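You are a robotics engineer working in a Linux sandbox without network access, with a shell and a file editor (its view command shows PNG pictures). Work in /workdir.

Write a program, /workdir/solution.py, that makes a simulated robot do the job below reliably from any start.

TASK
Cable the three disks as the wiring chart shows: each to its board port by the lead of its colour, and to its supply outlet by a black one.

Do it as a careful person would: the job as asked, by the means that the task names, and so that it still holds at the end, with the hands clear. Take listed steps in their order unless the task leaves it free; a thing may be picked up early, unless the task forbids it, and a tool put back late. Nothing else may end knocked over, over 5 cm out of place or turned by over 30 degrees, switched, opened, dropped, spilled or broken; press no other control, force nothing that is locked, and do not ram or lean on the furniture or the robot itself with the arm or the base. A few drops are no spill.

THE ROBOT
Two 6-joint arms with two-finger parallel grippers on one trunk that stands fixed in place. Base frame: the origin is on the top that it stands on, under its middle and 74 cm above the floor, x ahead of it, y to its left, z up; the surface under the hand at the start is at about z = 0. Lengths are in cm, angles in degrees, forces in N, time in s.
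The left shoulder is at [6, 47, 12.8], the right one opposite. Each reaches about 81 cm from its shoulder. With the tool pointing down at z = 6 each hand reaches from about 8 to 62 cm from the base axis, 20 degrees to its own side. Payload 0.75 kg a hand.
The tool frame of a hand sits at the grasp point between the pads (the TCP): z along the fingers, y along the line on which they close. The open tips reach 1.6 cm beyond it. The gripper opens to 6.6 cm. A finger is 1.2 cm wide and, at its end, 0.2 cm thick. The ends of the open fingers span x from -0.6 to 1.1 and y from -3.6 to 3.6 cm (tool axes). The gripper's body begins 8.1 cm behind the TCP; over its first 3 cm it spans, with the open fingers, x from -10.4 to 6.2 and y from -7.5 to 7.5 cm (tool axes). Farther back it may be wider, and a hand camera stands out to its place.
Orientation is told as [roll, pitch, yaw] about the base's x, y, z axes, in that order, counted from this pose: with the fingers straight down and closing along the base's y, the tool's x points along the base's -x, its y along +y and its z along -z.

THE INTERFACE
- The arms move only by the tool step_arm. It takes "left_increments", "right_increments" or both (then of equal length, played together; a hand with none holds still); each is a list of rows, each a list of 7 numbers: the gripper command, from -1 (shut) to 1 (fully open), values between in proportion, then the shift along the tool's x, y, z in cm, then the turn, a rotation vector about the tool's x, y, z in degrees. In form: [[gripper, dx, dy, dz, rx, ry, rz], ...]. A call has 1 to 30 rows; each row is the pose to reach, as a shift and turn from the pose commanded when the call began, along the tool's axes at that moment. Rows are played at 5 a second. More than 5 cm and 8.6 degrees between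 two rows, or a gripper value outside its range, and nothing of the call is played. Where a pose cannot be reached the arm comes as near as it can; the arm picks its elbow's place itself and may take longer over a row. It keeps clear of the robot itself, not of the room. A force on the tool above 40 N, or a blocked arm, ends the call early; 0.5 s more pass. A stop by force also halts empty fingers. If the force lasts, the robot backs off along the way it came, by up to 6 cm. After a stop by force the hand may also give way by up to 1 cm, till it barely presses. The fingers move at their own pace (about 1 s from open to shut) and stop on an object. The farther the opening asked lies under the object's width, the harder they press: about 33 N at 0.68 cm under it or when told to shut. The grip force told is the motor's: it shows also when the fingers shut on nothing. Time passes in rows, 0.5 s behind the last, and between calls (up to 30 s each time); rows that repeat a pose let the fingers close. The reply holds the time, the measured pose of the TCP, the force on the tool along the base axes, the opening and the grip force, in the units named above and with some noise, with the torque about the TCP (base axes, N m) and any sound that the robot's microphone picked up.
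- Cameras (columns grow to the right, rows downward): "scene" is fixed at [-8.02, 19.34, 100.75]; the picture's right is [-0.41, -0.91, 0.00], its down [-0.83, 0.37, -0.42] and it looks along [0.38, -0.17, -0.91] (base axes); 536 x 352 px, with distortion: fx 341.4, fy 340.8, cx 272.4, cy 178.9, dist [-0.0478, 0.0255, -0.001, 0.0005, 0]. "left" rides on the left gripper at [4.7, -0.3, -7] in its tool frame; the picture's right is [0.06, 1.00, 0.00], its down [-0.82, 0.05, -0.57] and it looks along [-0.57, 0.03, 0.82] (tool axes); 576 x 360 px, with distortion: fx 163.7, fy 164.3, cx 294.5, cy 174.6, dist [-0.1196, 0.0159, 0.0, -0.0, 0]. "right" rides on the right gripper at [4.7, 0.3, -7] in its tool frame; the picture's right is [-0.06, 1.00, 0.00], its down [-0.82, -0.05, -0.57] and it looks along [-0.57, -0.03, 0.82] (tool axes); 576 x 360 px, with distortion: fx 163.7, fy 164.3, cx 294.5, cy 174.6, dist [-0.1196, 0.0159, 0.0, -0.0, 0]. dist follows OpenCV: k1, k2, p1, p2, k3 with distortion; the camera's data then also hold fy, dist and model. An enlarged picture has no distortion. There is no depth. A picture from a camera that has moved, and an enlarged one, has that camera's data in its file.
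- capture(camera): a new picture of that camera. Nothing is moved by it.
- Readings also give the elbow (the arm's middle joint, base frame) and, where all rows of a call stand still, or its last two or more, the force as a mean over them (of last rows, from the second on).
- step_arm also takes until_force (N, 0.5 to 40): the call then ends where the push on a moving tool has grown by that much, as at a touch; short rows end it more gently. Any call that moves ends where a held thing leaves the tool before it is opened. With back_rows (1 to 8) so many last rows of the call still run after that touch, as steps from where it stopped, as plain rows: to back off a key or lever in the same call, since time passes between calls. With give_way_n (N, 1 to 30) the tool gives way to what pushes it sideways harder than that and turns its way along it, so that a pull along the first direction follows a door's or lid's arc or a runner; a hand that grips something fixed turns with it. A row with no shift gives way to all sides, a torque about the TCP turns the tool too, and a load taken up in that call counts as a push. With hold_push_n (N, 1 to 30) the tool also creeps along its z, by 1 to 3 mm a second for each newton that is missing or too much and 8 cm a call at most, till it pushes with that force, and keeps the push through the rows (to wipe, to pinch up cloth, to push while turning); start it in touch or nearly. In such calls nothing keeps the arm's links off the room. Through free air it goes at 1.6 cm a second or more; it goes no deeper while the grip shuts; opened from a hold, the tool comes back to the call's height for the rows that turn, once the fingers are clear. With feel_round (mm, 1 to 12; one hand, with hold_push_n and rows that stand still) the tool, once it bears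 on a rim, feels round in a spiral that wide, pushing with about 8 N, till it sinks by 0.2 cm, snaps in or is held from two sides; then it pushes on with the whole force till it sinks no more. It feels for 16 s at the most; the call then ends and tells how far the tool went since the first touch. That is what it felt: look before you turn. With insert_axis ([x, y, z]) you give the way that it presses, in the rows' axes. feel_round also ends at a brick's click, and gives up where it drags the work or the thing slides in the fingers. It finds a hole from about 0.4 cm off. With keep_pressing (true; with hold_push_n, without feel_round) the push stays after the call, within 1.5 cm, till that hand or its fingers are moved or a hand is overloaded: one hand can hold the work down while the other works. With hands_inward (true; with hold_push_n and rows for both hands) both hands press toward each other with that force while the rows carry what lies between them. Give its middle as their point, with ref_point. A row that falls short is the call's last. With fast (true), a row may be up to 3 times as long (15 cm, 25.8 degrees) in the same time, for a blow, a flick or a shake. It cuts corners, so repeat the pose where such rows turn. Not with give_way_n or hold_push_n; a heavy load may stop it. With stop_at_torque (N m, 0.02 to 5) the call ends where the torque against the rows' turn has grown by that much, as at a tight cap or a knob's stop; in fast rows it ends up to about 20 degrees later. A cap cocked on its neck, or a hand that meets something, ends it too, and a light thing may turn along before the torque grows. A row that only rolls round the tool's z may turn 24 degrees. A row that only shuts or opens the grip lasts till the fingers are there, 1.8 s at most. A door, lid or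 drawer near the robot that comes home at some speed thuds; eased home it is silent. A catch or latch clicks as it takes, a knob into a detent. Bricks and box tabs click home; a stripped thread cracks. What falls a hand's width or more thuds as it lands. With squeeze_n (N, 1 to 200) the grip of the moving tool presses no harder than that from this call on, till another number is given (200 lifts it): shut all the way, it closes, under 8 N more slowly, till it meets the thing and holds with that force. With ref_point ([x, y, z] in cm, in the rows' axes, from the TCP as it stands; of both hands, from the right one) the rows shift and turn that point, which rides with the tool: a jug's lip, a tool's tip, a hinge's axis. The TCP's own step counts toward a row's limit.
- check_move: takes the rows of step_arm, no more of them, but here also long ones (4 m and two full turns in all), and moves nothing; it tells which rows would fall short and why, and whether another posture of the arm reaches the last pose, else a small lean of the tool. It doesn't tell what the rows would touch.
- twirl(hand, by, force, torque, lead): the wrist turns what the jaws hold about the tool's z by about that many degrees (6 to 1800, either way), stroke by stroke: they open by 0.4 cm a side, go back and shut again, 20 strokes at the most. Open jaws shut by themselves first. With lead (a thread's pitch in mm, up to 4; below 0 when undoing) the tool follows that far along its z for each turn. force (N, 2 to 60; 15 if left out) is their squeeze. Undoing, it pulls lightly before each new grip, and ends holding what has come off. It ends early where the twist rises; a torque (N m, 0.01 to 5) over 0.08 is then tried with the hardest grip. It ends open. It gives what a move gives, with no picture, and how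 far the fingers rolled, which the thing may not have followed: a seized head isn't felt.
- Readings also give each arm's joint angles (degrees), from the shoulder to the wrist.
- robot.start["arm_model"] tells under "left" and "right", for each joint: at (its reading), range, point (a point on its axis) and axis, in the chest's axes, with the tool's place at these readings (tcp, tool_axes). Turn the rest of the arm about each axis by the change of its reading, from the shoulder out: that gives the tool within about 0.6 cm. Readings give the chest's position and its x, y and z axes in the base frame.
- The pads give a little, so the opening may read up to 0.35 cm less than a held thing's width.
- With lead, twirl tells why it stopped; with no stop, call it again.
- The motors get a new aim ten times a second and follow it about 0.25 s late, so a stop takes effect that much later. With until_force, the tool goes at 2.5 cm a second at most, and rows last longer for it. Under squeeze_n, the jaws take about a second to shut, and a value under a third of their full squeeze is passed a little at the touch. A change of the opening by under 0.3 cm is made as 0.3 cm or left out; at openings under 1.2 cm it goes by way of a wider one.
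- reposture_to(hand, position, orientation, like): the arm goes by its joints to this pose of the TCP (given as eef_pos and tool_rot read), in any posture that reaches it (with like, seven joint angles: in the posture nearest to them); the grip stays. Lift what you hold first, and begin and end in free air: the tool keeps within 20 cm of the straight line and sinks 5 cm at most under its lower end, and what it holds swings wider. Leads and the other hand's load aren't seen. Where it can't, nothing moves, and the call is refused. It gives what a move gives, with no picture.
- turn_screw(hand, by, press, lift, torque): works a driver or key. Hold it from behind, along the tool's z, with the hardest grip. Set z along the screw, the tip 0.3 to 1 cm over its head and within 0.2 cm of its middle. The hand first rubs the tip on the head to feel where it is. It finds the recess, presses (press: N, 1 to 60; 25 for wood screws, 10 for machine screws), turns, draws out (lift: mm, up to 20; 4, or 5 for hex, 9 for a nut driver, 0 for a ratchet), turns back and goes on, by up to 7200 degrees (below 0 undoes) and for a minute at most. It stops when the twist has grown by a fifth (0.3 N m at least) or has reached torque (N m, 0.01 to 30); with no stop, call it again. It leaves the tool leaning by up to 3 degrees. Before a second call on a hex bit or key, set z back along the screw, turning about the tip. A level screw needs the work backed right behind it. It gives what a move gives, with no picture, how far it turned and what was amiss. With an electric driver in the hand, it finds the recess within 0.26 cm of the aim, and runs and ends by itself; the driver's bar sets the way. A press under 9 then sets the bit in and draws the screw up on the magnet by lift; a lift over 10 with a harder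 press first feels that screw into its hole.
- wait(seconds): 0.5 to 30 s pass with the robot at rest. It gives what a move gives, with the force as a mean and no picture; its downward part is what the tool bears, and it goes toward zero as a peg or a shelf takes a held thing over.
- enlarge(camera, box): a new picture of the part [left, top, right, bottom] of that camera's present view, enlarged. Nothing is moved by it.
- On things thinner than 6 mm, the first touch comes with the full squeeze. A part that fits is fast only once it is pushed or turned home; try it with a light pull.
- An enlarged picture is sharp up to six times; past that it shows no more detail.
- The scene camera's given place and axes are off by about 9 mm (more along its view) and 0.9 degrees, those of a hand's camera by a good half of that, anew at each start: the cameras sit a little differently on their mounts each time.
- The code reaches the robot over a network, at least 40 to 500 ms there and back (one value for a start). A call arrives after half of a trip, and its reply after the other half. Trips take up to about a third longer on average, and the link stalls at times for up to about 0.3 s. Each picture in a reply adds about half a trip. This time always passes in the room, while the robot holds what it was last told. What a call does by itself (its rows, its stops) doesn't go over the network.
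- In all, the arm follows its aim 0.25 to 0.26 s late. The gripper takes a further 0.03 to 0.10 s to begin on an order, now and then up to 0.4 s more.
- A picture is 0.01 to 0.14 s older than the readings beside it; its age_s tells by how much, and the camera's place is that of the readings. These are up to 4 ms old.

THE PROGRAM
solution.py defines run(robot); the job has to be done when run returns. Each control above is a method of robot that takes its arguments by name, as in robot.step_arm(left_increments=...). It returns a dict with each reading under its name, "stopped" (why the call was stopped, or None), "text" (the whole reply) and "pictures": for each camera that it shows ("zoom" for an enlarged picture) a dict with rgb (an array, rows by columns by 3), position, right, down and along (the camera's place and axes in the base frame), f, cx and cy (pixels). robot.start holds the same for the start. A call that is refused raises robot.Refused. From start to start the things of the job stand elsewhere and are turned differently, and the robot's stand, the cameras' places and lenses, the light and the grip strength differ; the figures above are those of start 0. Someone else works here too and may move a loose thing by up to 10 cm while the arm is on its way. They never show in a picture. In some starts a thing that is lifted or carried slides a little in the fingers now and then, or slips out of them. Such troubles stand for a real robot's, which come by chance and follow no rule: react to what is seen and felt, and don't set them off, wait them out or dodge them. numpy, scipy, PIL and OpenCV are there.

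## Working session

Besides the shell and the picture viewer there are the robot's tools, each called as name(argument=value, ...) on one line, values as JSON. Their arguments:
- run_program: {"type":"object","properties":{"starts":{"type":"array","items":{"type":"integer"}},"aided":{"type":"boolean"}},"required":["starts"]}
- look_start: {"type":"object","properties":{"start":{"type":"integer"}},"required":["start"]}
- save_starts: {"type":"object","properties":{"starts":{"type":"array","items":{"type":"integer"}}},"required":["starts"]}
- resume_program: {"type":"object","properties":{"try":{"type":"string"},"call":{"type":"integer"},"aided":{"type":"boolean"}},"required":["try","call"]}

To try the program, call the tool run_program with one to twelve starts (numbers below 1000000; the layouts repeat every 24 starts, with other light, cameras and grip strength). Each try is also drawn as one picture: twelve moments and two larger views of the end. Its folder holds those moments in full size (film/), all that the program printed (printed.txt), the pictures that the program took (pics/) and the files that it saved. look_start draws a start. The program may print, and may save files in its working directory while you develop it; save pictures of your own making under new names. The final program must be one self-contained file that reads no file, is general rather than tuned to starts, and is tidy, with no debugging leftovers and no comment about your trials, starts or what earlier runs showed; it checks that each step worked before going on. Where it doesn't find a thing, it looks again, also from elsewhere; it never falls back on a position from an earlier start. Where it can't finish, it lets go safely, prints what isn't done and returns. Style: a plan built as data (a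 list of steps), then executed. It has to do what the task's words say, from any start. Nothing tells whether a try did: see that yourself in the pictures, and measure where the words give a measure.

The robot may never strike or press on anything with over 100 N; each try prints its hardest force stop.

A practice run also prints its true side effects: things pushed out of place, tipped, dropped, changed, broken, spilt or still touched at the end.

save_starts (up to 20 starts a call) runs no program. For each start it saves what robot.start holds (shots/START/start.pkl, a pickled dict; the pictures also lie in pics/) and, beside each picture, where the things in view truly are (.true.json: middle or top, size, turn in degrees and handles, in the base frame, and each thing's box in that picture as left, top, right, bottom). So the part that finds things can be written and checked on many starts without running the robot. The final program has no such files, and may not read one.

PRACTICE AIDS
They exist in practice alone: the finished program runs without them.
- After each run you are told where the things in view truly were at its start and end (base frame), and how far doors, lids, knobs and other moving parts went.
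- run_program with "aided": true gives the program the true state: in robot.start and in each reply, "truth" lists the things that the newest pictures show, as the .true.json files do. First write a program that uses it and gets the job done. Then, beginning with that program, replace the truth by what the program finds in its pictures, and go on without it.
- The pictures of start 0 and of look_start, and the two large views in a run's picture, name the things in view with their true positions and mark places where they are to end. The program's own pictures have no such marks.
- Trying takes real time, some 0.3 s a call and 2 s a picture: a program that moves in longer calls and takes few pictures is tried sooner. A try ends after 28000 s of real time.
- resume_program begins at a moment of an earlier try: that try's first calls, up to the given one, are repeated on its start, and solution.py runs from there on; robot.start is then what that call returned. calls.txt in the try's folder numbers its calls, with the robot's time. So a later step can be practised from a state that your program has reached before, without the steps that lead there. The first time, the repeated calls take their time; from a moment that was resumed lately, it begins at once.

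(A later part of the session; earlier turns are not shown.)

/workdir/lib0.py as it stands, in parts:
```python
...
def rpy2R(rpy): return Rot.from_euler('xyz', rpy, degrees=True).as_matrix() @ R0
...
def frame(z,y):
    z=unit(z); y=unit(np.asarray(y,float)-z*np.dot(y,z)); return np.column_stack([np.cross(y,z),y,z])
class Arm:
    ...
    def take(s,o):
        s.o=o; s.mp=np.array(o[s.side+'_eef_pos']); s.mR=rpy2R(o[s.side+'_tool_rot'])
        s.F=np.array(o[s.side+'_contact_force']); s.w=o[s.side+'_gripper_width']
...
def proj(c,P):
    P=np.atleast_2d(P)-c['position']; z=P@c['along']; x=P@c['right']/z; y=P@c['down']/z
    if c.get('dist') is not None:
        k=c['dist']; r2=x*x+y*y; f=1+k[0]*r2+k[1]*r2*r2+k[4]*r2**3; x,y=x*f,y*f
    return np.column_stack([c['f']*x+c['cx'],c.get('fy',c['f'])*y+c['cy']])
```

run_program(starts=[0], aided=true)

```text
start 0: the program ran to its end; ended at 5 s after 9 calls; force stops 0; side effects: none; picture: runs/004_start0/film.png
truly, at the start (base frame, cm): red data lead middle [11.9, 16.0, 0.2]; red data plug middle [11.5, 6.5, 0.4], turned 102.0 degrees; red data plug middle [16.2, 7.5, 0.4], turned 102.0 degrees; black power lead middle [15.4, -26.2, 0.3]; black power plug middle [12.4, -17.1, 0.4], turned -86.0 degrees; black power plug middle [17.2, -16.8, 0.6], turned -86.0 degrees; yellow data lead middle [33.0, 27.6, 0.2]; yellow data plug middle [27.8, 19.7, 0.4], turned 71.0 degrees; yellow data plug middle [32.3, 18.1, 0.4], turned 71.0 degrees; black power lead middle [35.9, -38.6, 0.3]; black power plug middle [30.0, -31.2, 0.4], turned -66.0 degrees; black power plug middle [34.3, -29.2, 0.6], turned -66.0 degrees; blue data lead middle [42.3, 29.7, 0.2]; blue data plug middle [38.9, 21.8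, 0.4], turned 96.0 degrees; blue data plug middle [43.7, 21.0, 0.4], turned 71.0 degrees; black power lead middle [43.3, -35.7, 0.3]
truly, at the end (base frame, cm): red data lead middle [11.9, 16.0, 0.2]; red data plug middle [11.5, 6.5, 0.4], turned 102.0 degrees; red data plug middle [16.2, 7.5, 0.4], turned 102.0 degrees; black power lead middle [15.4, -26.2, 0.3]; black power plug middle [12.4, -17.1, 0.4], turned -86.0 degrees; black power plug middle [17.2, -16.8, 0.6], turned -86.0 degrees; yellow data lead middle [33.0, 27.6, 0.2]; yellow data plug middle [27.8, 19.7, 0.4], turned 71.0 degrees; yellow data plug middle [32.3, 18.1, 0.4], turned 71.0 degrees; black power lead middle [35.9, -38.6, 0.3]; black power plug middle [30.0, -31.2, 0.4], turned -66.0 degrees; black power plug middle [34.3, -29.2, 0.6], turned -66.0 degrees; blue data lead middle [42.3, 29.7, 0.2]; blue data plug middle [38.9, 21.8, 0.4], turned 96.0 degrees; blue data plug middle [43.7, 21.0, 0.4], turned 71.0 degrees; black power lead middle [43.3, -35.7, 0.3]
]), 'along': array([ 0.5658, -0.0429, -0.8235]), 'f': 552.8, 'cx': -182.7, 'cy': 529.5, 'age_s': 0.038, 'rgb': (358, 576, 3)} 1.447178602218628
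{'position': array([ 28.06, -13.08,  30.49]), 'right': array([ 0.0592,  0.9982, -0.0114]), 'down': array([ 0.8224, -0.0422,  0.5673]), 'along': array([ 0.5658, -0.0429, -0.8235]), 'f': 757.8, 'cx': 211.3, 'cy': 237.7, 'age_s': 0.027, 'rgb': (358, 576, 3)} 2.287008762359619
{'position': array([ 28.06, -13.08,  30.49]), 'right': array([ 0.0592,  0.9982, -0.0114]), 'down': array([ 0.8224, -0.0422,  0.5673]), 'along': array([ 0.5658, -0.0429, -0.8235]), 'f': 667.0, 'cx': 680.0, 'cy': 521.0, 'age_s': 0.048, 'rgb': (358, 576, 3)} 2.9215550422668457
{'position': array([ 28.06, -13.08,  30.49]), 'right': array([ 0.0592,  0.9982, -0.0114]), 'down': array([ 0.8224, -0.0422,  0.5673]), 'along': array([ 0.5658, -0.0429, -0.8235]), 'f': 569.6, 'cx': -642.3, 'cy': 666.0, 'age_s': 0.043, 'rgb': (358, 576, 3)} 3.6042044162750244
3.48 times; it has an f, cx and cy of its own
['stopped', 'text', '3.48 times; it has an f, cx and cy of its own', 'truth', 'pictures']
right cmd [34. -8. 14.] err [-0.04 -0.19  0.84] rot [ 0.4 -0.4  0.1] F [ 0.5 -0.1  3.3] w 6.6 t 3.6 J [54.3, 24.3, 0.0, 71.2, -0.1, 83.9, 54.1]
t: 3.6
left_eef_pos: [30.46, 18.23, 27.15]
left_tool_rot: [0.5, 0.4, -0.1]
left_contact_force: [-1.3, 1.6, -1.9]
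left_torque: [0.01, -0.03, -0.02]
left_gripper_width: 6.6
left_grasp_force: 0.1
left_joint angles: [49.6, 4.7, 0.0, 75.9, 0.0, 100.0, 49.5]
left_elbow: [11.4, 40.61, 42.2]
right_eef_pos: [33.96, -8.19, 14.84]
right_tool_rot: [0.4, -0.4, 0.1]
right_contact_force: [0.5, -0.1, 3.3]
right_torque: [-0.18, 0.23, 0.03]
right_gripper_width: 6.6
right_grasp_force: 0.1
right_joint angles: [54.3, 24.3, 0.0, 71.2, -0.1, 83.9, 54.1]
right_elbow: [16.4, -32.6, 37.69]
right joints allow a turn about the tool's z of: [120.0, -230.0]
chest position: [-0.0, -0.01, 12.8]
chest axes: [[1.0, 0.0, 0.0], [0.0, 1.0, 0.0], [0.0, 0.0, 1.0]]
['stopped', 'text', 't', 'left_eef_pos', 'left_tool_rot', 'left_contact_force', 'left_torque', 'left_gripper_width', 'left_grasp_force', 'left_joint angles', 'left_elbow', 'right_eef_pos', 'right_tool_rot', 'right_contact_force', 'right_torque', 'right_gripper_width', 'right_grasp_force', 'right_joint angles', 'right_elbow', "right joints allow a turn about the tool's z of", 'chest position', 'chest axes', 'truth', 'pictures'] [] 5.64664101600647
6.376561164855957
1.87 times; it has an f, cx and cy of its own
```

```bash
cd /workdir; ls -R runs/004_start0 | head -60; head -c 1500 runs/004_start0/printed.txt; cat runs/004_start0/calls.txt; cat > mont.py <<'EOF'
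import sys,cv2,numpy as np
def mont(files,out='v/a.png',cols=3,scale=1.0,label=True):
    ims=[cv2.imread(f) if isinstance(f,str) else f for f in files]
    ims=[cv2.resize(i,None,fx=scale,fy=scale,interpolation=cv2.INTER_CUBIC if scale>1 else cv2.INTER_AREA) for i in ims]
    H=max(i.shape[0] for i in ims); W=max(i.shape[1] for i in ims)
    rows=(len(ims)+cols-1)//cols
    M=np.zeros((rows*H,cols*W,3),np.uint8)
    for k,i in enumerate(ims):
        M[k//cols*H:k//cols*H+i.shape[0],k%cols*W:k%cols*W+i.shape[1]]=i
        if label and isinstance(files[k],str): cv2.putText(M,files[k].split('/')[-1][:-4],(k%cols*W+3,k//cols*H+14),0,0.45,(255,0,255),1)
    cv2.imwrite(out,M)
if __name__=='__main__':
    mont(sys.argv[3:],cols=int(sys.argv[1]),scale=float(sys.argv[2]))
EOF
python3 mont.py 3 1 $(ls runs/004_start0/pics/*.png | grep -v 000_)
```

```text
runs/004_start0:
calls.txt
film
film.png
pics
printed.txt
solution.py

runs/004_start0/film:
00_0s.png
01_0s.png
02_0s.png
03_0s.png
04_0s.png
05_0s.png
06_5s.png
07_5s.png
08_5s.png
09_5s.png
10_5s.png
11_5s.png

runs/004_start0/pics:
000_left.json
000_left.png
000_right.json
000_right.png
000_scene.json
000_scene.png
001_zoom.json
001_zoom.png
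002_zoom.json
002_zoom.png
003_zoom.json
003_zoom.png
004_zoom.json
004_zoom.png
005_zoom.json
005_zoom.png
007_right.json
007_right.png
008_zoom.json
008_zoom.png
009_zoom.json
009_zoom.png
{'position': array([ 28.04, -13.07,  30.5 ]), 'right': array([ 0.059 ,  0.9982, -0.0106]), 'down': array([ 0.8231, -0.0426,  0.5663]), 'along': array([ 0.5648, -0.0421, -0.8242]), 'f': 675.0, 'cx': 309.1, 'cy': 564.5, 'age_s': 0.05, 'rgb': (358, 576, 3)} 0.7082116603851318
{'position': array([ 28.06, -13.08,  30.49]), 'right': array([ 0.0592,  0.9982, -0.0114]), 'down': array([ 0.8224, -0.0422,  0.5673]), 'along': array([ 0.5658, -0.0429, -0.8235]), 'f': 552.8, 'cx': -182.7, 'cy': 529.5, 'age_s': 0.038, 'rgb': (358, 576, 3)} 1.447178602218628
{'position': array([ 28.06, -13.08,  30.49]), 'right': array([ 0.0592,  0.9982, -0.0114]), 'down': array([ 0.8224, -0.0422,  0.5673]), 'along': array([ 0.5658, -0.0429, -0.8235]), 'f': 757.8, 'cx': 211.3, 'cy': 237.7, 'age_s': 0.027, 'rgb': (358, 576, 3)} 2.287008762359619
{'position': array([ 28.06, -13.08,  30.49]), 'right': array([ 0.0592,  0.9982, -0.0114]), 'down': array([ 0.8224, -0.0422,  0.5673]), 'along': array([ 0.5658, -0.0429, -0.8235]), 'f': 667.0, 'cx': 680.0, 'cy': 521.0, 'age_s': 0.048, 'rgb': (358, 576, 3)} 2.9215550422668457
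{'position': array([ 28.06, -13.08,  30.49]), 'right': array([ 0.0592,  0.9982, -0.0114]), 'down': array([ 0.8224, -0.0422,  0.5673]), 'along': array([ 0.5658, -0.0429, -0.8235]), 'f': 569.6, 'cx': -642.3, 'cy': 666.0, 'age_s': 0.043, 'rgb': (358, 576, 3)} 3.6042044162750244
3.48 times; it has an f, cx and cy of its own
['stopped', 'text', '3.48 times; it has an f, cx and cy of its own', 'truth', 'p1 0.2 s enlarge
2 0.6 s enlarge
3 1.0 s enlarge
4 1.4 s enlarge
5 1.9 s enlarge
6 3.6 s step_arm
7 3.9 s capture
8 4.3 s enlarge
9 4.7 s enlarge
```

View /workdir/v/a.png

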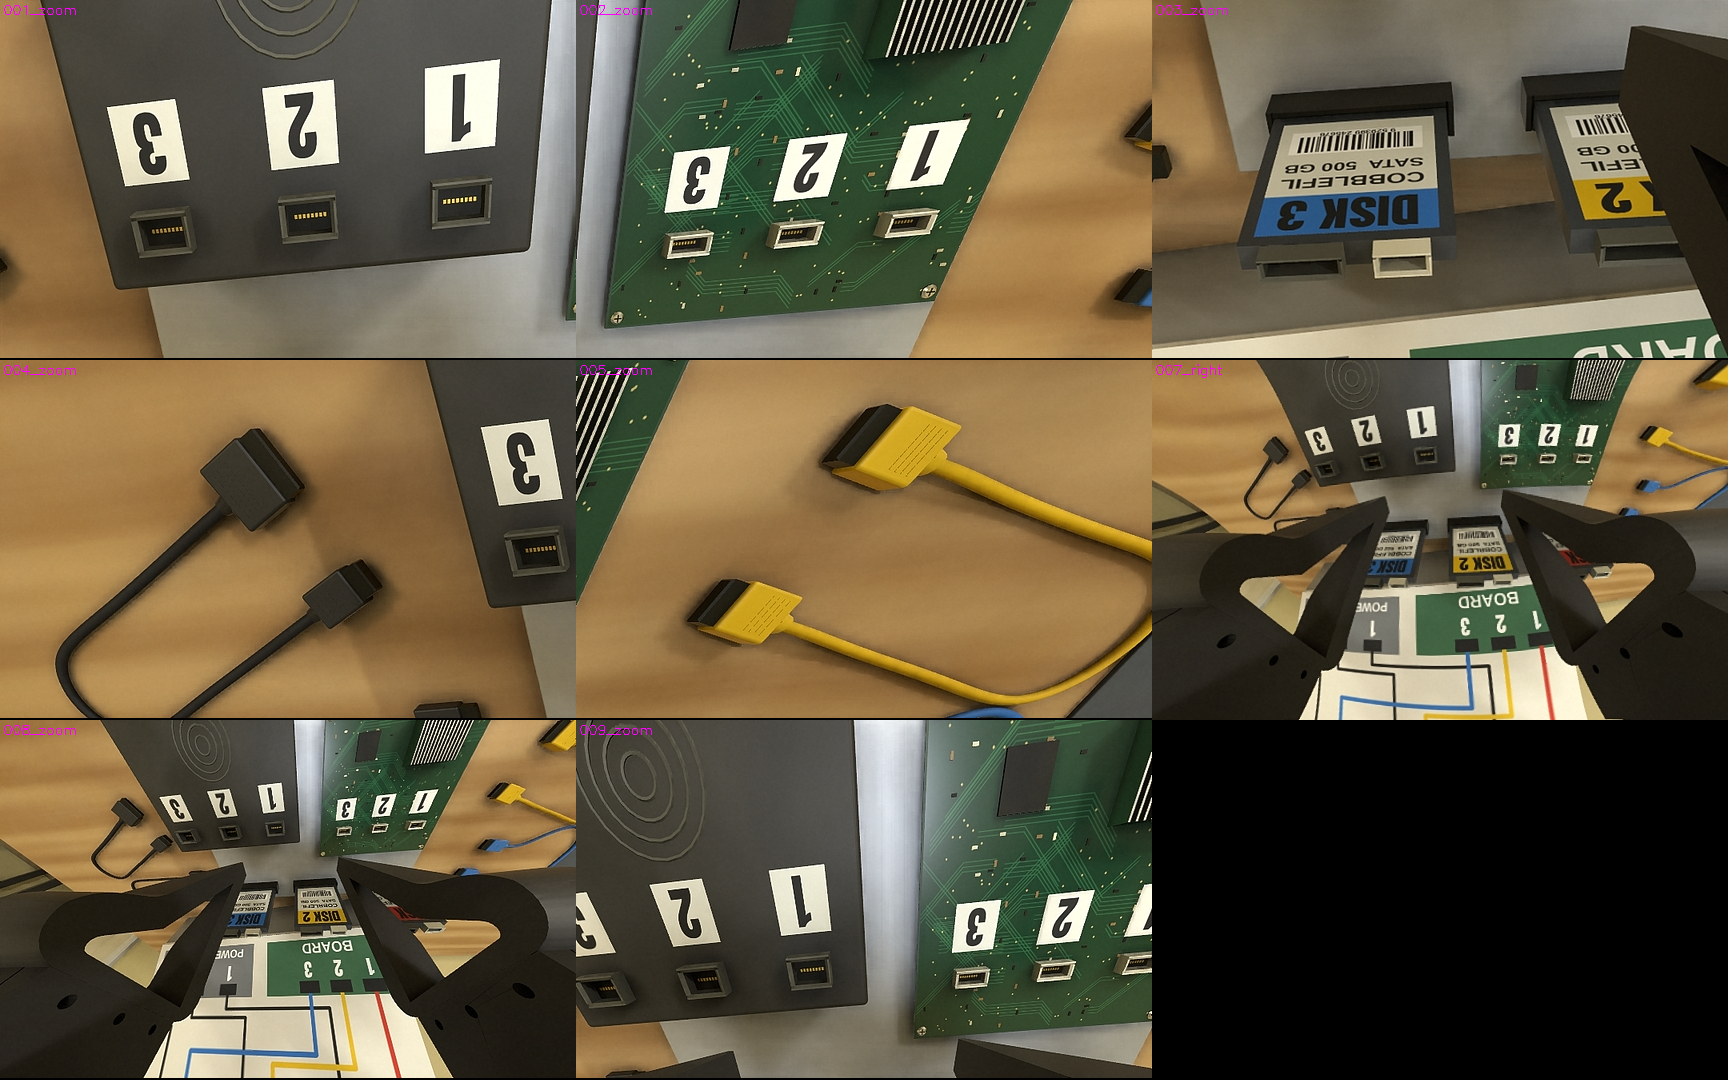

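```bash
cd /workdir; python3 -c "
import pickle,numpy as np
from lib0 import *
np.set_printoptions(precision=2,suppress=True,linewidth=200)
for i in range(24):
    s=pickle.load(open(f'shots/{i}/start.pkl','rb'))
    c=s['pictures']['right']; R=rpy2R(s['right_tool_rot']); p=np.array(s['right_eef_pos'])
    al=R.T@c['along']
    print(i,s['arm_model']['left']['point'][1],s['arm_model']['right']['point'][1],s['chest position'],'cam',R.T@(c['position']-p),'tilt %.0f'%np.degrees(np.arctan2(-al[0],al[2])),(R.T@c['right']),c['f'],c['rgb'].shape[:2],c['dist'][:2],c['model'], p[2])
"
python3 -c "
import cv2,numpy as np
ims=[cv2.imread(f'shots/{i}/pics/000_scene.png') for i in range(12,24)]
cv2.imwrite('v/a.png',np.vstack([np.hstack(ims[i*3:i*3+3]) for i in range(4)]))
"
```

```text
0 [6.0, 47.0, 0.0] [6.0, -47.0, 0.0] [-0.0, -0.01, 12.8] cam [ 4.71  0.42 -7.  ] tilt 35 [-0.06  1.   -0.  ] 163.7 (360, 576) [-0.12  0.02] radial 23.46
1 [6.0, 47.0, 0.0] [6.0, -47.0, 0.0] [-0.02, -0.01, 12.8] cam [ 4.71  0.38 -6.98] tilt 35 [-0.06  1.   -0.  ] 163.7 (360, 576) [-0.12  0.02] radial 23.5
2 [6.0, 47.0, 0.0] [6.0, -47.0, 0.0] [0.01, 0.01, 12.79] cam [ 4.63  0.39 -6.86] tilt 35 [-0.06  1.    0.  ] 163.7 (360, 576) [-0.12  0.02] radial 23.5
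3 [6.0, 47.0, 0.0] [6.0, -47.0, 0.0] [0.02, 0.01, 12.8] cam [ 4.7   0.38 -6.98] tilt 35 [-0.06  1.   -0.  ] 163.7 (360, 576) [-0.12  0.02] radial 28.51
4 [6.0, 47.0, 0.0] [6.0, -47.0, 0.0] [0.01, -0.01, 12.78] cam [ 4.62  0.36 -6.9 ] tilt 35 [-0.06  1.   -0.  ] 163.7 (360, 576) [-0.12  0.02] radial 23.51
5 [6.0, 47.0, 0.0] [6.0, -47.0, 0.0] [0.0, -0.0, 12.79] cam [ 4.71  0.35 -7.  ] tilt 35 [-0.06  1.    0.  ] 163.7 (360, 576) [-0.12  0.02] radial 28.24
6 [6.0, 47.0, 0.0] [6.0, -47.0, 0.0] [0.01, -0.01, 12.79] cam [ 4.85  0.4  -6.9 ] tilt 35 [-0.06  1.    0.  ] 163.7 (360, 576) [-0.12  0.02] radial 23.37
7 [6.0, 47.0, 0.0] [6.0, -47.0, 0.0] [0.02, -0.01, 12.8] cam [ 4.73  0.4  -7.  ] tilt 35 [-0.06  1.   -0.  ] 163.7 (360, 576) [-0.12  0.02] radial 23.59
8 [6.0, 47.0, 0.0] [6.0, -47.0, 0.0] [0.02, 0.01, 12.79] cam [ 4.72  0.39 -7.01] tilt 35 [-0.06  1.   -0.  ] 163.7 (360, 576) [-0.12  0.02] radial 23.48
9 [6.0, 47.0, 0.0] [6.0, -47.0, 0.0] [0.0, 0.0, 12.79] cam [ 4.72  0.4  -6.99] tilt 35 [-0.06  1.    0.  ] 163.7 (360, 576) [-0.12  0.02] radial 23.41
10 [6.0, 47.0, 0.0] [6.0, -47.0, 0.0] [0.0, 0.0, 12.81] cam [ 4.71  0.38 -6.99] tilt 35 [-0.06  1.   -0.  ] 163.7 (360, 576) [-0.12  0.02] radial 28.78
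11 [6.0, 47.0, 0.0] [6.0, -47.0, 0.0] [0.01, 0.0, 12.81] cam [ 4.72  0.36 -6.98] tilt 35 [-0.06  1.    0.  ] 163.7 (360, 576) [-0.12  0.02] radial 23.39
12 [6.0, 47.0, 0.0] [6.0, -47.0, 0.0] [-0.0, 0.01, 12.8] cam [ 4.71  0.39 -6.97] tilt 35 [-0.06  1.    0.  ] 163.7 (360, 576) [-0.12  0.02] radial 23.51
13 [6.0, 47.0, 0.0] [6.0, -47.0, 0.0] [0.0, -0.02, 12.8] cam [ 4.68  0.41 -7.01] tilt 35 [-0.06  1.    0.  ] 163.7 (360, 576) [-0.12  0.02] radial 23.53
14 [6.0, 47.0, 0.0] [6.0, -47.0, 0.0] [-0.01, 0.01, 12.79] cam [ 4.72  0.4  -6.98] tilt 35 [-0.06  1.   -0.  ] 163.7 (360, 576) [-0.12  0.02] radial 23.33
15 [6.0, 47.0, 0.0] [6.0, -47.0, 0.0] [0.01, -0.01, 12.8] cam [ 4.71  0.35 -6.99] tilt 35 [-0.06  1.   -0.  ] 163.7 (360, 576) [-0.12  0.02] radial 23.43
16 [6.0, 47.0, 0.0] [6.0, -47.0, 0.0] [0.01, 0.01, 12.79] cam [ 4.7   0.41 -7.03] tilt 35 [-0.06  1.   -0.  ] 163.7 (360, 576) [-0.12  0.02] radial 29.93
17 [6.0, 47.0, 0.0] [6.0, -47.0, 0.0] [0.0, 0.01, 12.78] cam [ 4.74  0.37 -6.98] tilt 35 [-0.06  1.   -0.  ] 163.7 (360, 576) [-0.12  0.02] radial 26.39
18 [6.0, 47.0, 0.0] [6.0, -47.0, 0.0] [0.01, -0.01, 12.8] cam [ 4.71  0.38 -7.03] tilt 35 [-0.06  1.    0.  ] 163.7 (360, 576) [-0.12  0.02] radial 23.4
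19 [6.0, 47.0, 0.0] [6.0, -47.0, 0.0] [-0.01, 0.02, 12.79] cam [ 4.72  0.39 -6.96] tilt 35 [-0.06  1.    0.  ] 163.7 (360, 576) [-0.12  0.02] radial 28.59
20 [6.0, 47.0, 0.0] [6.0, -47.0, 0.0] [-0.01, 0.02, 12.78] cam [ 4.28  0.37 -6.34] tilt 35 [-0.06  1.   -0.  ] 163.7 (360, 576) [-0.12  0.02] radial 25.45
21 [6.0, 47.0, 0.0] [6.0, -47.0, 0.0] [-0.0, 0.0, 12.8] cam [ 4.74  0.38 -6.98] tilt 35 [-0.06  1.   -0.  ] 163.7 (360, 576) [-0.12  0.02] radial 26.63
22 [6.0, 47.0, 0.0] [6.0, -47.0, 0.0] [-0.01, -0.0, 12.81] cam [ 4.73  0.39 -7.  ] tilt 35 [-0.06  1.    0.  ] 163.7 (360, 576) [-0.12  0.02] radial 23.52
23 [6.0, 47.0, 0.0] [6.0, -47.0, 0.0] [-0.01, -0.01, 12.78] cam [ 4.74  0.39 -7.03] tilt 35 [-0.06  1.    0.  ] 163.7 (360, 576) [-0.12  0.02] radial 23.36
```

View /workdir/v/a.png

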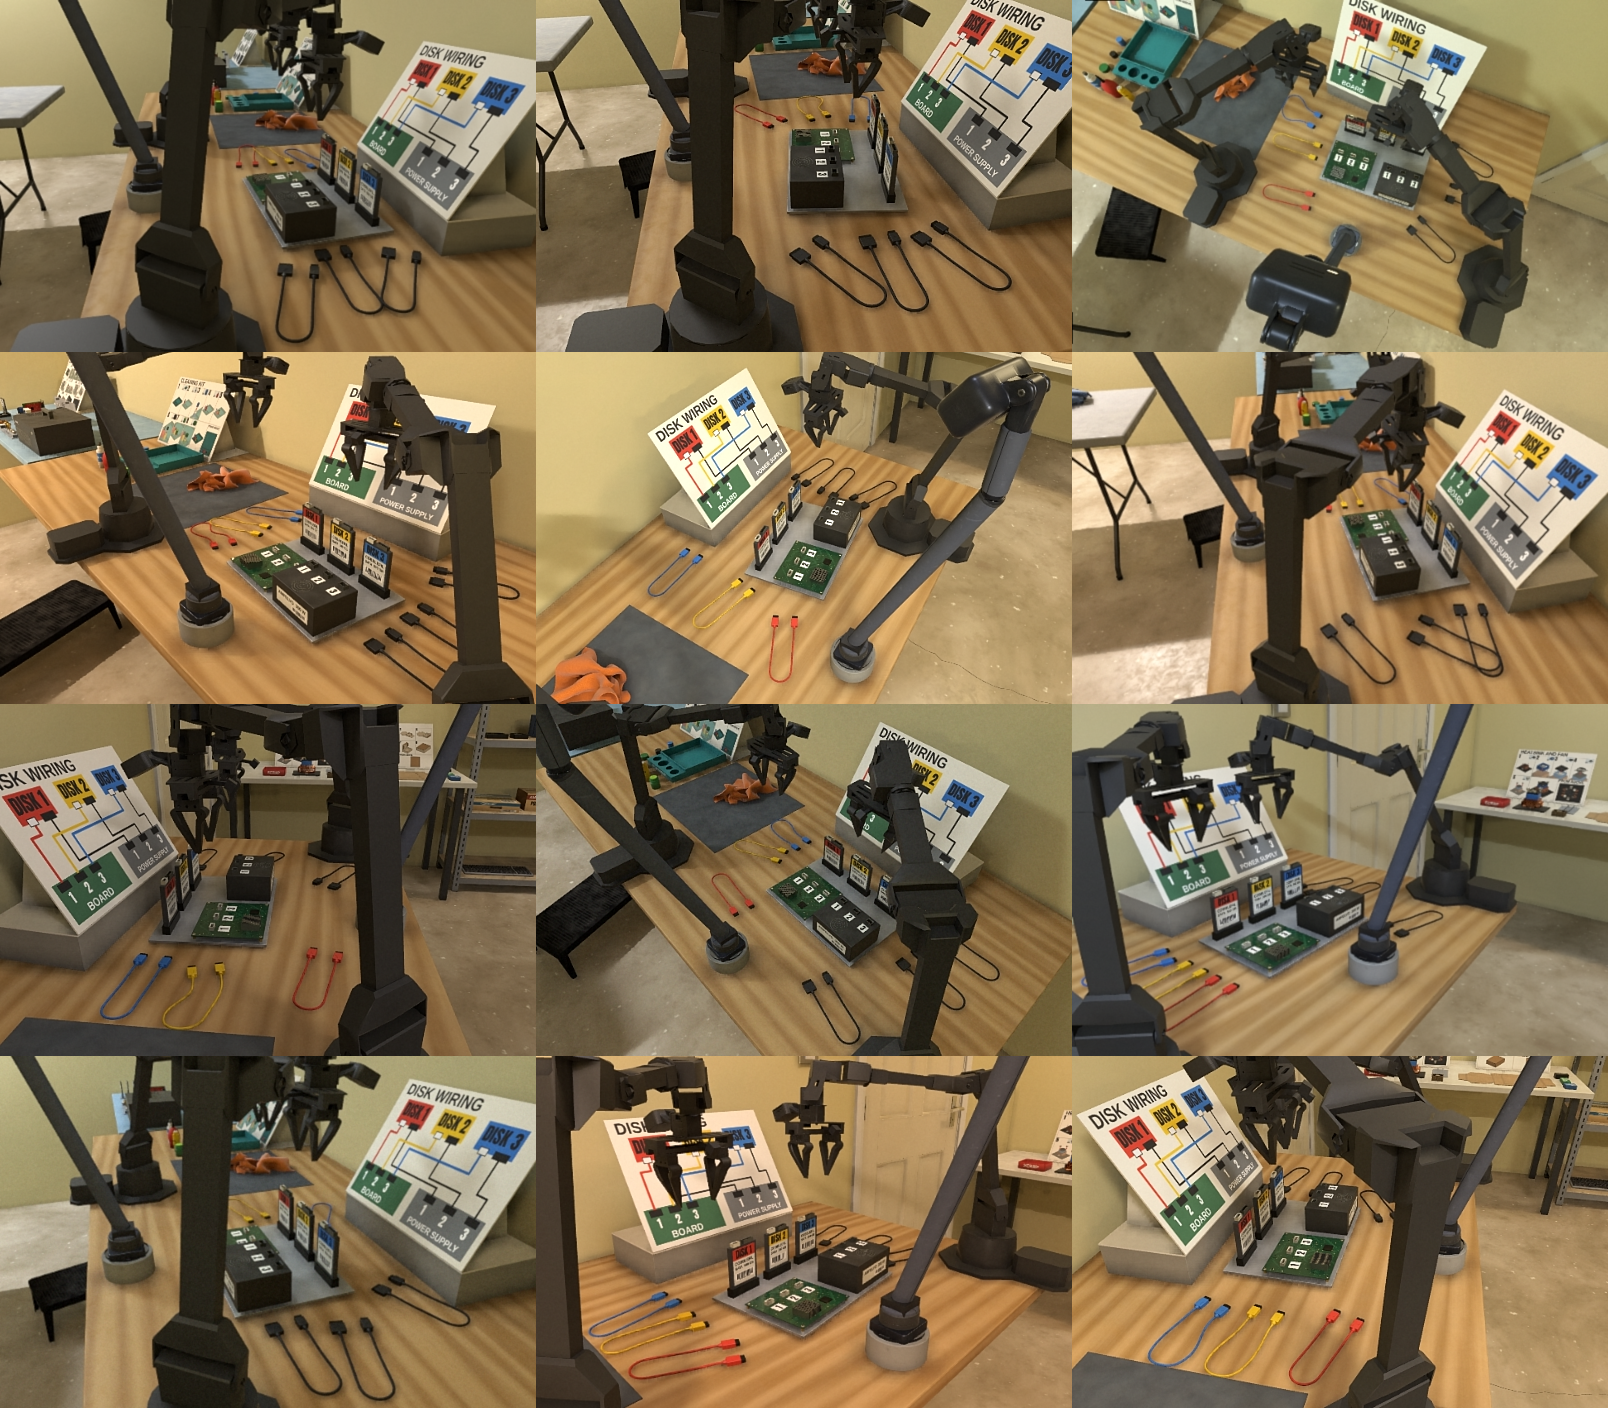

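```bash
cd /workdir; cat >> lib0.py <<'EOF'
# ---- kinematics
def Rx(a): c,s=math.cos(a),math.sin(a); return np.array([[1,0,0],[0,c,-s],[0,s,c]])
def Ry(a): c,s=math.cos(a),math.sin(a); return np.array([[c,0,s],[0,1,0],[-s,0,c]])
def Rz(a): c,s=math.cos(a),math.sin(a); return np.array([[c,-s,0],[s,c,0],[0,0,1]])
L1,L2,L3,OFF=30.594,30.0,20.0,math.atan2(6,30)
LO=np.radians([-175,-104,2,-175,-105,-175]); HI=np.radians([175,70,178,175,126,175])
SG={'left':-1,'right':1}
def shoulder(side): return np.array([6,-47.0*SG[side],12.8])
def fk(side,q):
    s=SG[side]; A=Rz(s*q[0]); e=shoulder(side)+A@Ry(q[1]+OFF)@[0,0,L1]; B=A@Ry(q[1]+q[2]); w=e+B[:,2]*L2
    R=B@Rz(s*q[3])@Ry(q[4])@Rz(s*q[5]); return w+R[:,2]*L3,R
def ik(side,p,R):
    s=SG[side]; d=p-R[:,2]*L3-shoulder(side); r=np.linalg.norm(d)
    c=(r*r-L1*L1-L2*L2)/(2*L1*L2)
    if abs(c)>1: return []
    b=math.acos(c); q0=math.atan2(d[1],d[0]); q1=math.atan2(math.hypot(d[0],d[1]),d[2])-math.atan2(L2*math.sin(b),L1+L2*math.cos(b))-OFF; q2=b+OFF
    M=(Rz(q0)@Ry(q1+q2)).T@R; out=[]
    for sg in (1,-1):
        q=np.array([s*q0,q1,q2,s*math.atan2(sg*M[1,2],sg*M[0,2]),sg*math.acos(np.clip(M[2,2],-1,1)),s*math.atan2(sg*M[2,1],-sg*M[2,0])])
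        if np.all(q>=LO) and np.all(q<=HI): out.append(q)
    return out
def joints(o,side): j=o[side+'_joint angles']; return np.radians([j[0],j[1],*j[3:]])
def goj(s,p,R,g=None,flip=False,hold=0):
    g=s.g if g is None else g
    q0=min(ik(s.side,s.p,s.R),key=lambda q:np.abs(q-joints(s.o,s.side)).sum())
    c=ik(s.side,np.array(p,float),R); assert c,'no ik'
    q1=min(c,key=lambda q:np.abs(q-q0).sum())
    n=2
    while True:
        poses=[fk(s.side,q0+(q1-q0)*k/n) for k in range(n+1)]
        if all(np.linalg.norm(a[0]-b[0])<3 and Rot.from_matrix(a[1].T@b[1]).magnitude()<0.14 for a,b in zip(poses,poses[1:])) and np.abs(q1-q0).max()/n<0.17: break
        n+=1
    poses=poses[1:]+[poses[-1]]*hold
    for i in range(0,len(poses),30):
        ch=poses[i:i+30]
        rows=[[g,*map(float,s.R.T@(q-s.p)),*map(float,Rot.from_matrix(s.R.T@Q).as_rotvec(degrees=True))] for q,Q in ch]
        o=s.r.step_arm(**{s.side+'_increments':rows}); s.take(o); s.p,s.R=ch[-1]; s.g=g
        if o['stopped']: print('STOP',o['stopped']); break
    print(s.side,'cmdj',s.p.round(2),'err',(s.mp-s.p).round(2),'rot',Rot.from_matrix(s.mR@s.R.T).as_rotvec(degrees=True).round(1),'F',s.F,'w',s.w,'t',o['t'],'J',o[s.side+'_joint angles'],np.degrees(q1).round())
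    return o
Arm.goj=goj
def lookR(along,right):
    """tool rotation whose camera looks along `along` with picture-right near `right`"""
    return frame(along,right)@Ry(math.radians(35))
def look(a,cam,target,right=(0,1,0),up=20):
    R=lookR(np.array(target,float)-cam,right)@Ry(math.radians(-up)); return a.goj(np.array(cam,float)-R@[4.7,0,-7],R,hold=1)
def zoom(robot,a,P,size):
    c=dict(robot.start['pictures'][a.side]); c['position']=a.mp+a.mR@[4.7,0.38*SG[a.side],-7]
    R0_=rpy2R(robot.start[a.side+'_tool_rot'])
    for k in ('right','down','along'): c[k]=a.mR@R0_.T@c[k]
    u,v=proj(c,P)[0]; w=size/2; h=w*360/576; u=np.clip(u,w,576-w); v=np.clip(v,h,360-h)
    return robot.enlarge(camera=a.side,box=[float(u-w),float(v-h),float(u+w),float(v+h)])
EOF
python3 -c "
from lib0 import *
s=pickle.load(open('shots/0/start.pkl','rb'))
for side in SG:
    q=joints(s,side); p,R=fk(side,q); print(p,s[side+'_eef_pos'],R.round(3),np.degrees(ik(side,p,R)).round(1),np.degrees(q))
R=lookR([0,0,-1],[0,1,0]); print(R@[-.57,0,.82])
R=R@Ry(math.radians(-20)); print(R@[-.57,0,.82], R@[-.82,0,-.57])
"
```

```text
[30.51557368 18.19429837 27.10825349] [30.47, 18.22, 27.15] [[-1.     0.002 -0.007]
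 [ 0.002  1.     0.008]
 [ 0.007  0.008 -1.   ]] [[ 49.6   4.7  75.9  -0.  100.   49.5]] [ 49.6   4.7  75.9   0.  100.   49.5]
[ 32.68061127 -13.4666383   23.37632045] [32.68, -13.57, 23.46] [[-1.    -0.002 -0.013]
 [-0.002  1.    -0.01 ]
 [ 0.013 -0.01  -1.   ]] [[51.4 14.5 69.7  0.2 96.7 51.3]] [51.4 14.5 69.7  0.2 96.7 51.3]
[-0.00341601  0.         -0.99864325]
[ 0.3383461   0.         -0.93958603] [0.93958603 0.         0.3383461 ]
```

```bash
cd /workdir; cat lib0.py > solution.py; cat >> solution.py <<'EOF'
def run(robot):
    L,R=Arm(robot,'left'),Arm(robot,'right')
    look(L,[32,5,15],[32,5,0],up=30)
    robot.capture(camera='left'); zoom(robot,L,[33,5,2],100)
    look(L,[42,4,24],[42,4,0],up=30)
    robot.capture(camera='left'); zoom(robot,L,[42,5,11],120)
    look(L,[30,17,11],[30,17,0],up=30)
    zoom(robot,L,[30,19,0],140)
    look(R,[32,-12,19],[32,-12,0],up=30)
    zoom(robot,R,[32,-12,6],100)
    look(R,[32,-29,11],[32,-29,0],up=30)
    zoom(robot,R,[32,-30,0],140)
    R.goj([34,-29,12],frame([0,-1,-1.5],[1,0,0]))
    R.goj([34,-25,3.5],frame([0,-1,-1.0],[1,0,0]),hold=1)
    robot.capture(camera='right')
    zoom(robot,R,[32,-30,0],140)
    robot.enlarge(camera='scene',box=[320,100,420,170])
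EOF
```

```text
(no output)
```

run_program(starts=[0])

```text
start 0: the program crashed; ended at 4 s after 3 calls; force stops 0; side effects: none; picture: runs/005_start0/film.png
truly, at the start (base frame, cm): red data lead middle [11.9, 16.0, 0.2]; red data plug middle [11.5, 6.5, 0.4], turned 102.0 degrees; red data plug middle [16.2, 7.5, 0.4], turned 102.0 degrees; black power lead middle [15.4, -26.2, 0.3]; black power plug middle [12.4, -17.1, 0.4], turned -86.0 degrees; black power plug middle [17.2, -16.8, 0.6], turned -86.0 degrees; yellow data lead middle [33.0, 27.6, 0.2]; yellow data plug middle [27.8, 19.7, 0.4], turned 71.0 degrees; yellow data plug middle [32.3, 18.1, 0.4], turned 71.0 degrees; black power lead middle [35.9, -38.6, 0.3]; black power plug middle [30.0, -31.2, 0.4], turned -66.0 degrees; black power plug middle [34.3, -29.2, 0.6], turned -66.0 degrees; blue data lead middle [42.3, 29.7, 0.2]; blue data plug middle [38.9, 21.8, 0.4], turned 96.0 degrees; blue data plug middle [43.7, 21.0, 0.4], turned 71.0 degrees; black power lead middle [43.3, -35.7, 0.3]
truly, at the end (base frame, cm): red data lead middle [11.9, 16.0, 0.2]; red data plug middle [11.5, 6.5, 0.4], turned 102.0 degrees; red data plug middle [16.2, 7.5, 0.4], turned 102.0 degrees; black power lead middle [15.4, -26.2, 0.3]; black power plug middle [12.4, -17.1, 0.4], turned -86.0 degrees; black power plug middle [17.2, -16.8, 0.6], turned -86.0 degrees; yellow data lead middle [33.0, 27.6, 0.2]; yellow data plug middle [27.8, 19.7, 0.4], turned 71.0 degrees; yellow data plug middle [32.3, 18.1, 0.4], turned 71.0 degrees; black power lead middle [35.9, -38.6, 0.3]; black power plug middle [30.0, -31.2, 0.4], turned -66.0 degrees; black power plug middle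 [34.3, -29.2, 0.6], turned -66.0 degrees; blue data lead middle [42.3, 29.7, 0.2]; blue data plug middle [38.9, 21.8, 0.4], turned 96.0 degrees; black power lead middle [43.3, -35.7, 0.3]; black power plug middle [40.9, -26.5, 0.4], turned -90.0 degrees
left cmdj [36.07  5.    7.62] err [-0.01  0.27  0.14] rot [0.6 0.1 0. ] F [-11.3  14.8  -0.5] w 6.6 t 2.7 J [52.8, 37.8, 0.0, 62.1, 3.8, 83.6, 52.3] [53. 38. 62.  4. 83. 52.]
Traceback (most recent call last):
  File "solution.py", line 88, in run
    look(L,[42,4,24],[42,4,0],up=30)
    ~~~~^^^^^^^^^^^^^^^^^^^^^^^^^^^^
  File "solution.py", line 77, in look
    R=lookR(np.array(target,float)-cam,right)@Ry(math.radians(-up)); return a.goj(np.array(cam,float)-R@[4.7,0,-7],R,hold=1)
                                                                            ~~~~~^^^^^^^^^^^^^^^^^^^^^^^^^^^^^^^^^^^^^^^^^^^
  File "solution.py", line 57, in goj
    c=ik(s.side,np.array(p,float),R); assert c,'no ik'
                                             ^
AssertionError: no ik
```

```bash
cd /workdir; cat >> lib0.py <<'EOF'
def look(a,cam,target,right=None,up=30):
    if right is None:
        d=np.array(cam,float)-shoulder(a.side); right=[-d[1],d[0],0]
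    R=lookR(np.array(target,float)-cam,right)@Ry(math.radians(-up)); return a.goj(np.array(cam,float)-R@[4.7,0,-7],R,hold=1)
EOF
cat lib0.py > solution.py; cat >> solution.py <<'EOF'
def run(robot):
    L,R=Arm(robot,'left'),Arm(robot,'right')
    look(L,[39,9,24],[41,6,11],up=35)
    robot.capture(camera='left'); zoom(robot,L,[42,5,11],120)
    look(L,[30,17,11],[30,17,0],up=30)
    zoom(robot,L,[30,19,0],140)
    look(R,[32,-12,19],[32,-12,0],up=30)
    zoom(robot,R,[32,-12,6],100)
    look(R,[32,-29,11],[32,-29,0],up=30)
    zoom(robot,R,[32,-30,0],140)
    R.goj([30,-29,22],frame([0,0,-1],[1,0,0]))
    look(R,[33,-22,8],[32,-30,0],right=[1,0,0],up=20)
    zoom(robot,R,[32,-30,0],140)
    robot.enlarge(camera='scene',box=[320,100,420,170])
EOF
```

```text
(no output)
```

run_program(starts=[0], aided=true)

```text
start 0: the program ran to its end; ended at 19 s after 13 calls; force stops 1, the hardest at 49 N; side effects: none; picture: runs/006_start0/film.png
truly, at the start (base frame, cm): red data lead middle [11.9, 16.0, 0.2]; red data plug middle [11.5, 6.5, 0.4], turned 102.0 degrees; red data plug middle [16.2, 7.5, 0.4], turned 102.0 degrees; black power lead middle [15.4, -26.2, 0.3]; black power plug middle [12.4, -17.1, 0.4], turned -86.0 degrees; black power plug middle [17.2, -16.8, 0.6], turned -86.0 degrees; yellow data lead middle [33.0, 27.6, 0.2]; yellow data plug middle [27.8, 19.7, 0.4], turned 71.0 degrees; yellow data plug middle [32.3, 18.1, 0.4], turned 71.0 degrees; black power lead middle [35.9, -38.6, 0.3]; black power plug middle [30.0, -31.2, 0.4], turned -66.0 degrees; black power plug middle [34.3, -29.2, 0.6], turned -66.0 degrees; blue data lead middle [42.3, 29.7, 0.2]; blue data plug middle [38.9, 21.8, 0.4], turned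 96.0 degrees; blue data plug middle [43.7, 21.0, 0.4], turned 71.0 degrees; black power lead middle [43.3, -35.7, 0.3]
truly, at the end (base frame, cm): red data lead middle [11.9, 16.0, 0.2]; red data plug middle [11.5, 6.5, 0.4], turned 102.0 degrees; red data plug middle [16.2, 7.5, 0.4], turned 102.0 degrees; black power lead middle [15.4, -26.2, 0.3]; black power plug middle [12.4, -17.1, 0.4], turned -86.0 degrees; black power plug middle [17.2, -16.8, 0.6], turned -86.0 degrees; yellow data lead middle [33.0, 27.6, 0.2]; yellow data plug middle [27.8, 19.7, 0.4], turned 71.0 degrees; yellow data plug middle [32.3, 18.1, 0.4], turned 71.0 degrees; black power lead middle [35.9, -38.6, 0.3]; black power plug middle [30.0, -31.2, 0.4], turned -66.0 degrees; black power plug middle [34.3, -29.2, 0.6], turned -66.0 degrees; blue data lead middle [42.3, 29.7, 0.2]; black power lead middle [43.3, -35.7, 0.3]; black power plug middle [40.9, -26.5, 0.4], turned -90.0 degrees; black power plug middle [45.7, -26.5, 0.6], turned -90.0 degrees
left cmdj [43.01  4.02 18.5 ] err [-0.32  0.07 -0.01] rot [0.5 0.5 0.1] F [-14.6  15.1  -5.2] w 6.6 t 2.5 J [48.7, 33.6, 0.0, 50.0, 2.1, 81.7, -0.5] [49. 34. 50.  2. 81. -1.]
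left cmdj [32.54 13.82  3.62] err [-0.01  0.21 -0.86] rot [1.  0.9 0.3] F [ 10.6 -11.7  -2. ] w 6.6 t 5.9 J [51.2, 25.6, 0.0, 93.6, 0.1, 67.1, 0.0] [51. 24. 94.  0. 67.  0.]
right cmdj [34.43 -8.73 11.62] err [ 0.05 -0.01  0.59] rot [ 0.5 -0.3 -0.5] F [-1.8 -0.8  2.6] w 6.6 t 8.7 J [53.3, 28.5, 0.0, 69.6, 0.1, 86.3, 0.3] [53. 29. 70. -0. 86. -0.]
STOP stopped in row 7 (right hand): the force on the tool passed its limit at 49 N (the readings are from after the stop); the commanded pose is now the measured one
right cmdj [ 35.35 -26.68   3.62] err [0.87 8.31 5.42] rot [ 6.2 -3.   4.9] F [-9.4 -8.1 -2.7] w 6.6 t 11.2 J [42.0, 14.8, 0.0, 97.3, 3.3, 66.7, 1.0] [ 35.  13. 111.   0.  60.  -0.]
right cmdj [ 30. -29.  22.] err [0.51 6.58 3.9 ] rot [ 5.3 -1.8  5.7] F [ 0.6  0.7 -6.9] w 6.6 t 15.7 J [43.4, -5.4, 0.0, 90.5, 2.9, 90.0, 127.8] [ 37. -11. 104.   0.  87. 127.]
right cmdj [ 32.3  -29.55   4.31] err [1.27 8.79 5.59] rot [ 6.8 -3.1  5.5] F [2.5 2.2 4. ] w 6.6 t 18.1 J [51.2, 19.9, 0.0, 91.1, -14.6, 87.5, 141.9] [ 44.  18. 108. -18.  79. 144.]
```

```bash
cd /workdir; python3 mont.py 3 1 runs/005_start0/pics/003_zoom.png $(ls runs/006_start0/pics/*.png | grep -v 000_)
```

```text
(no output)
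```

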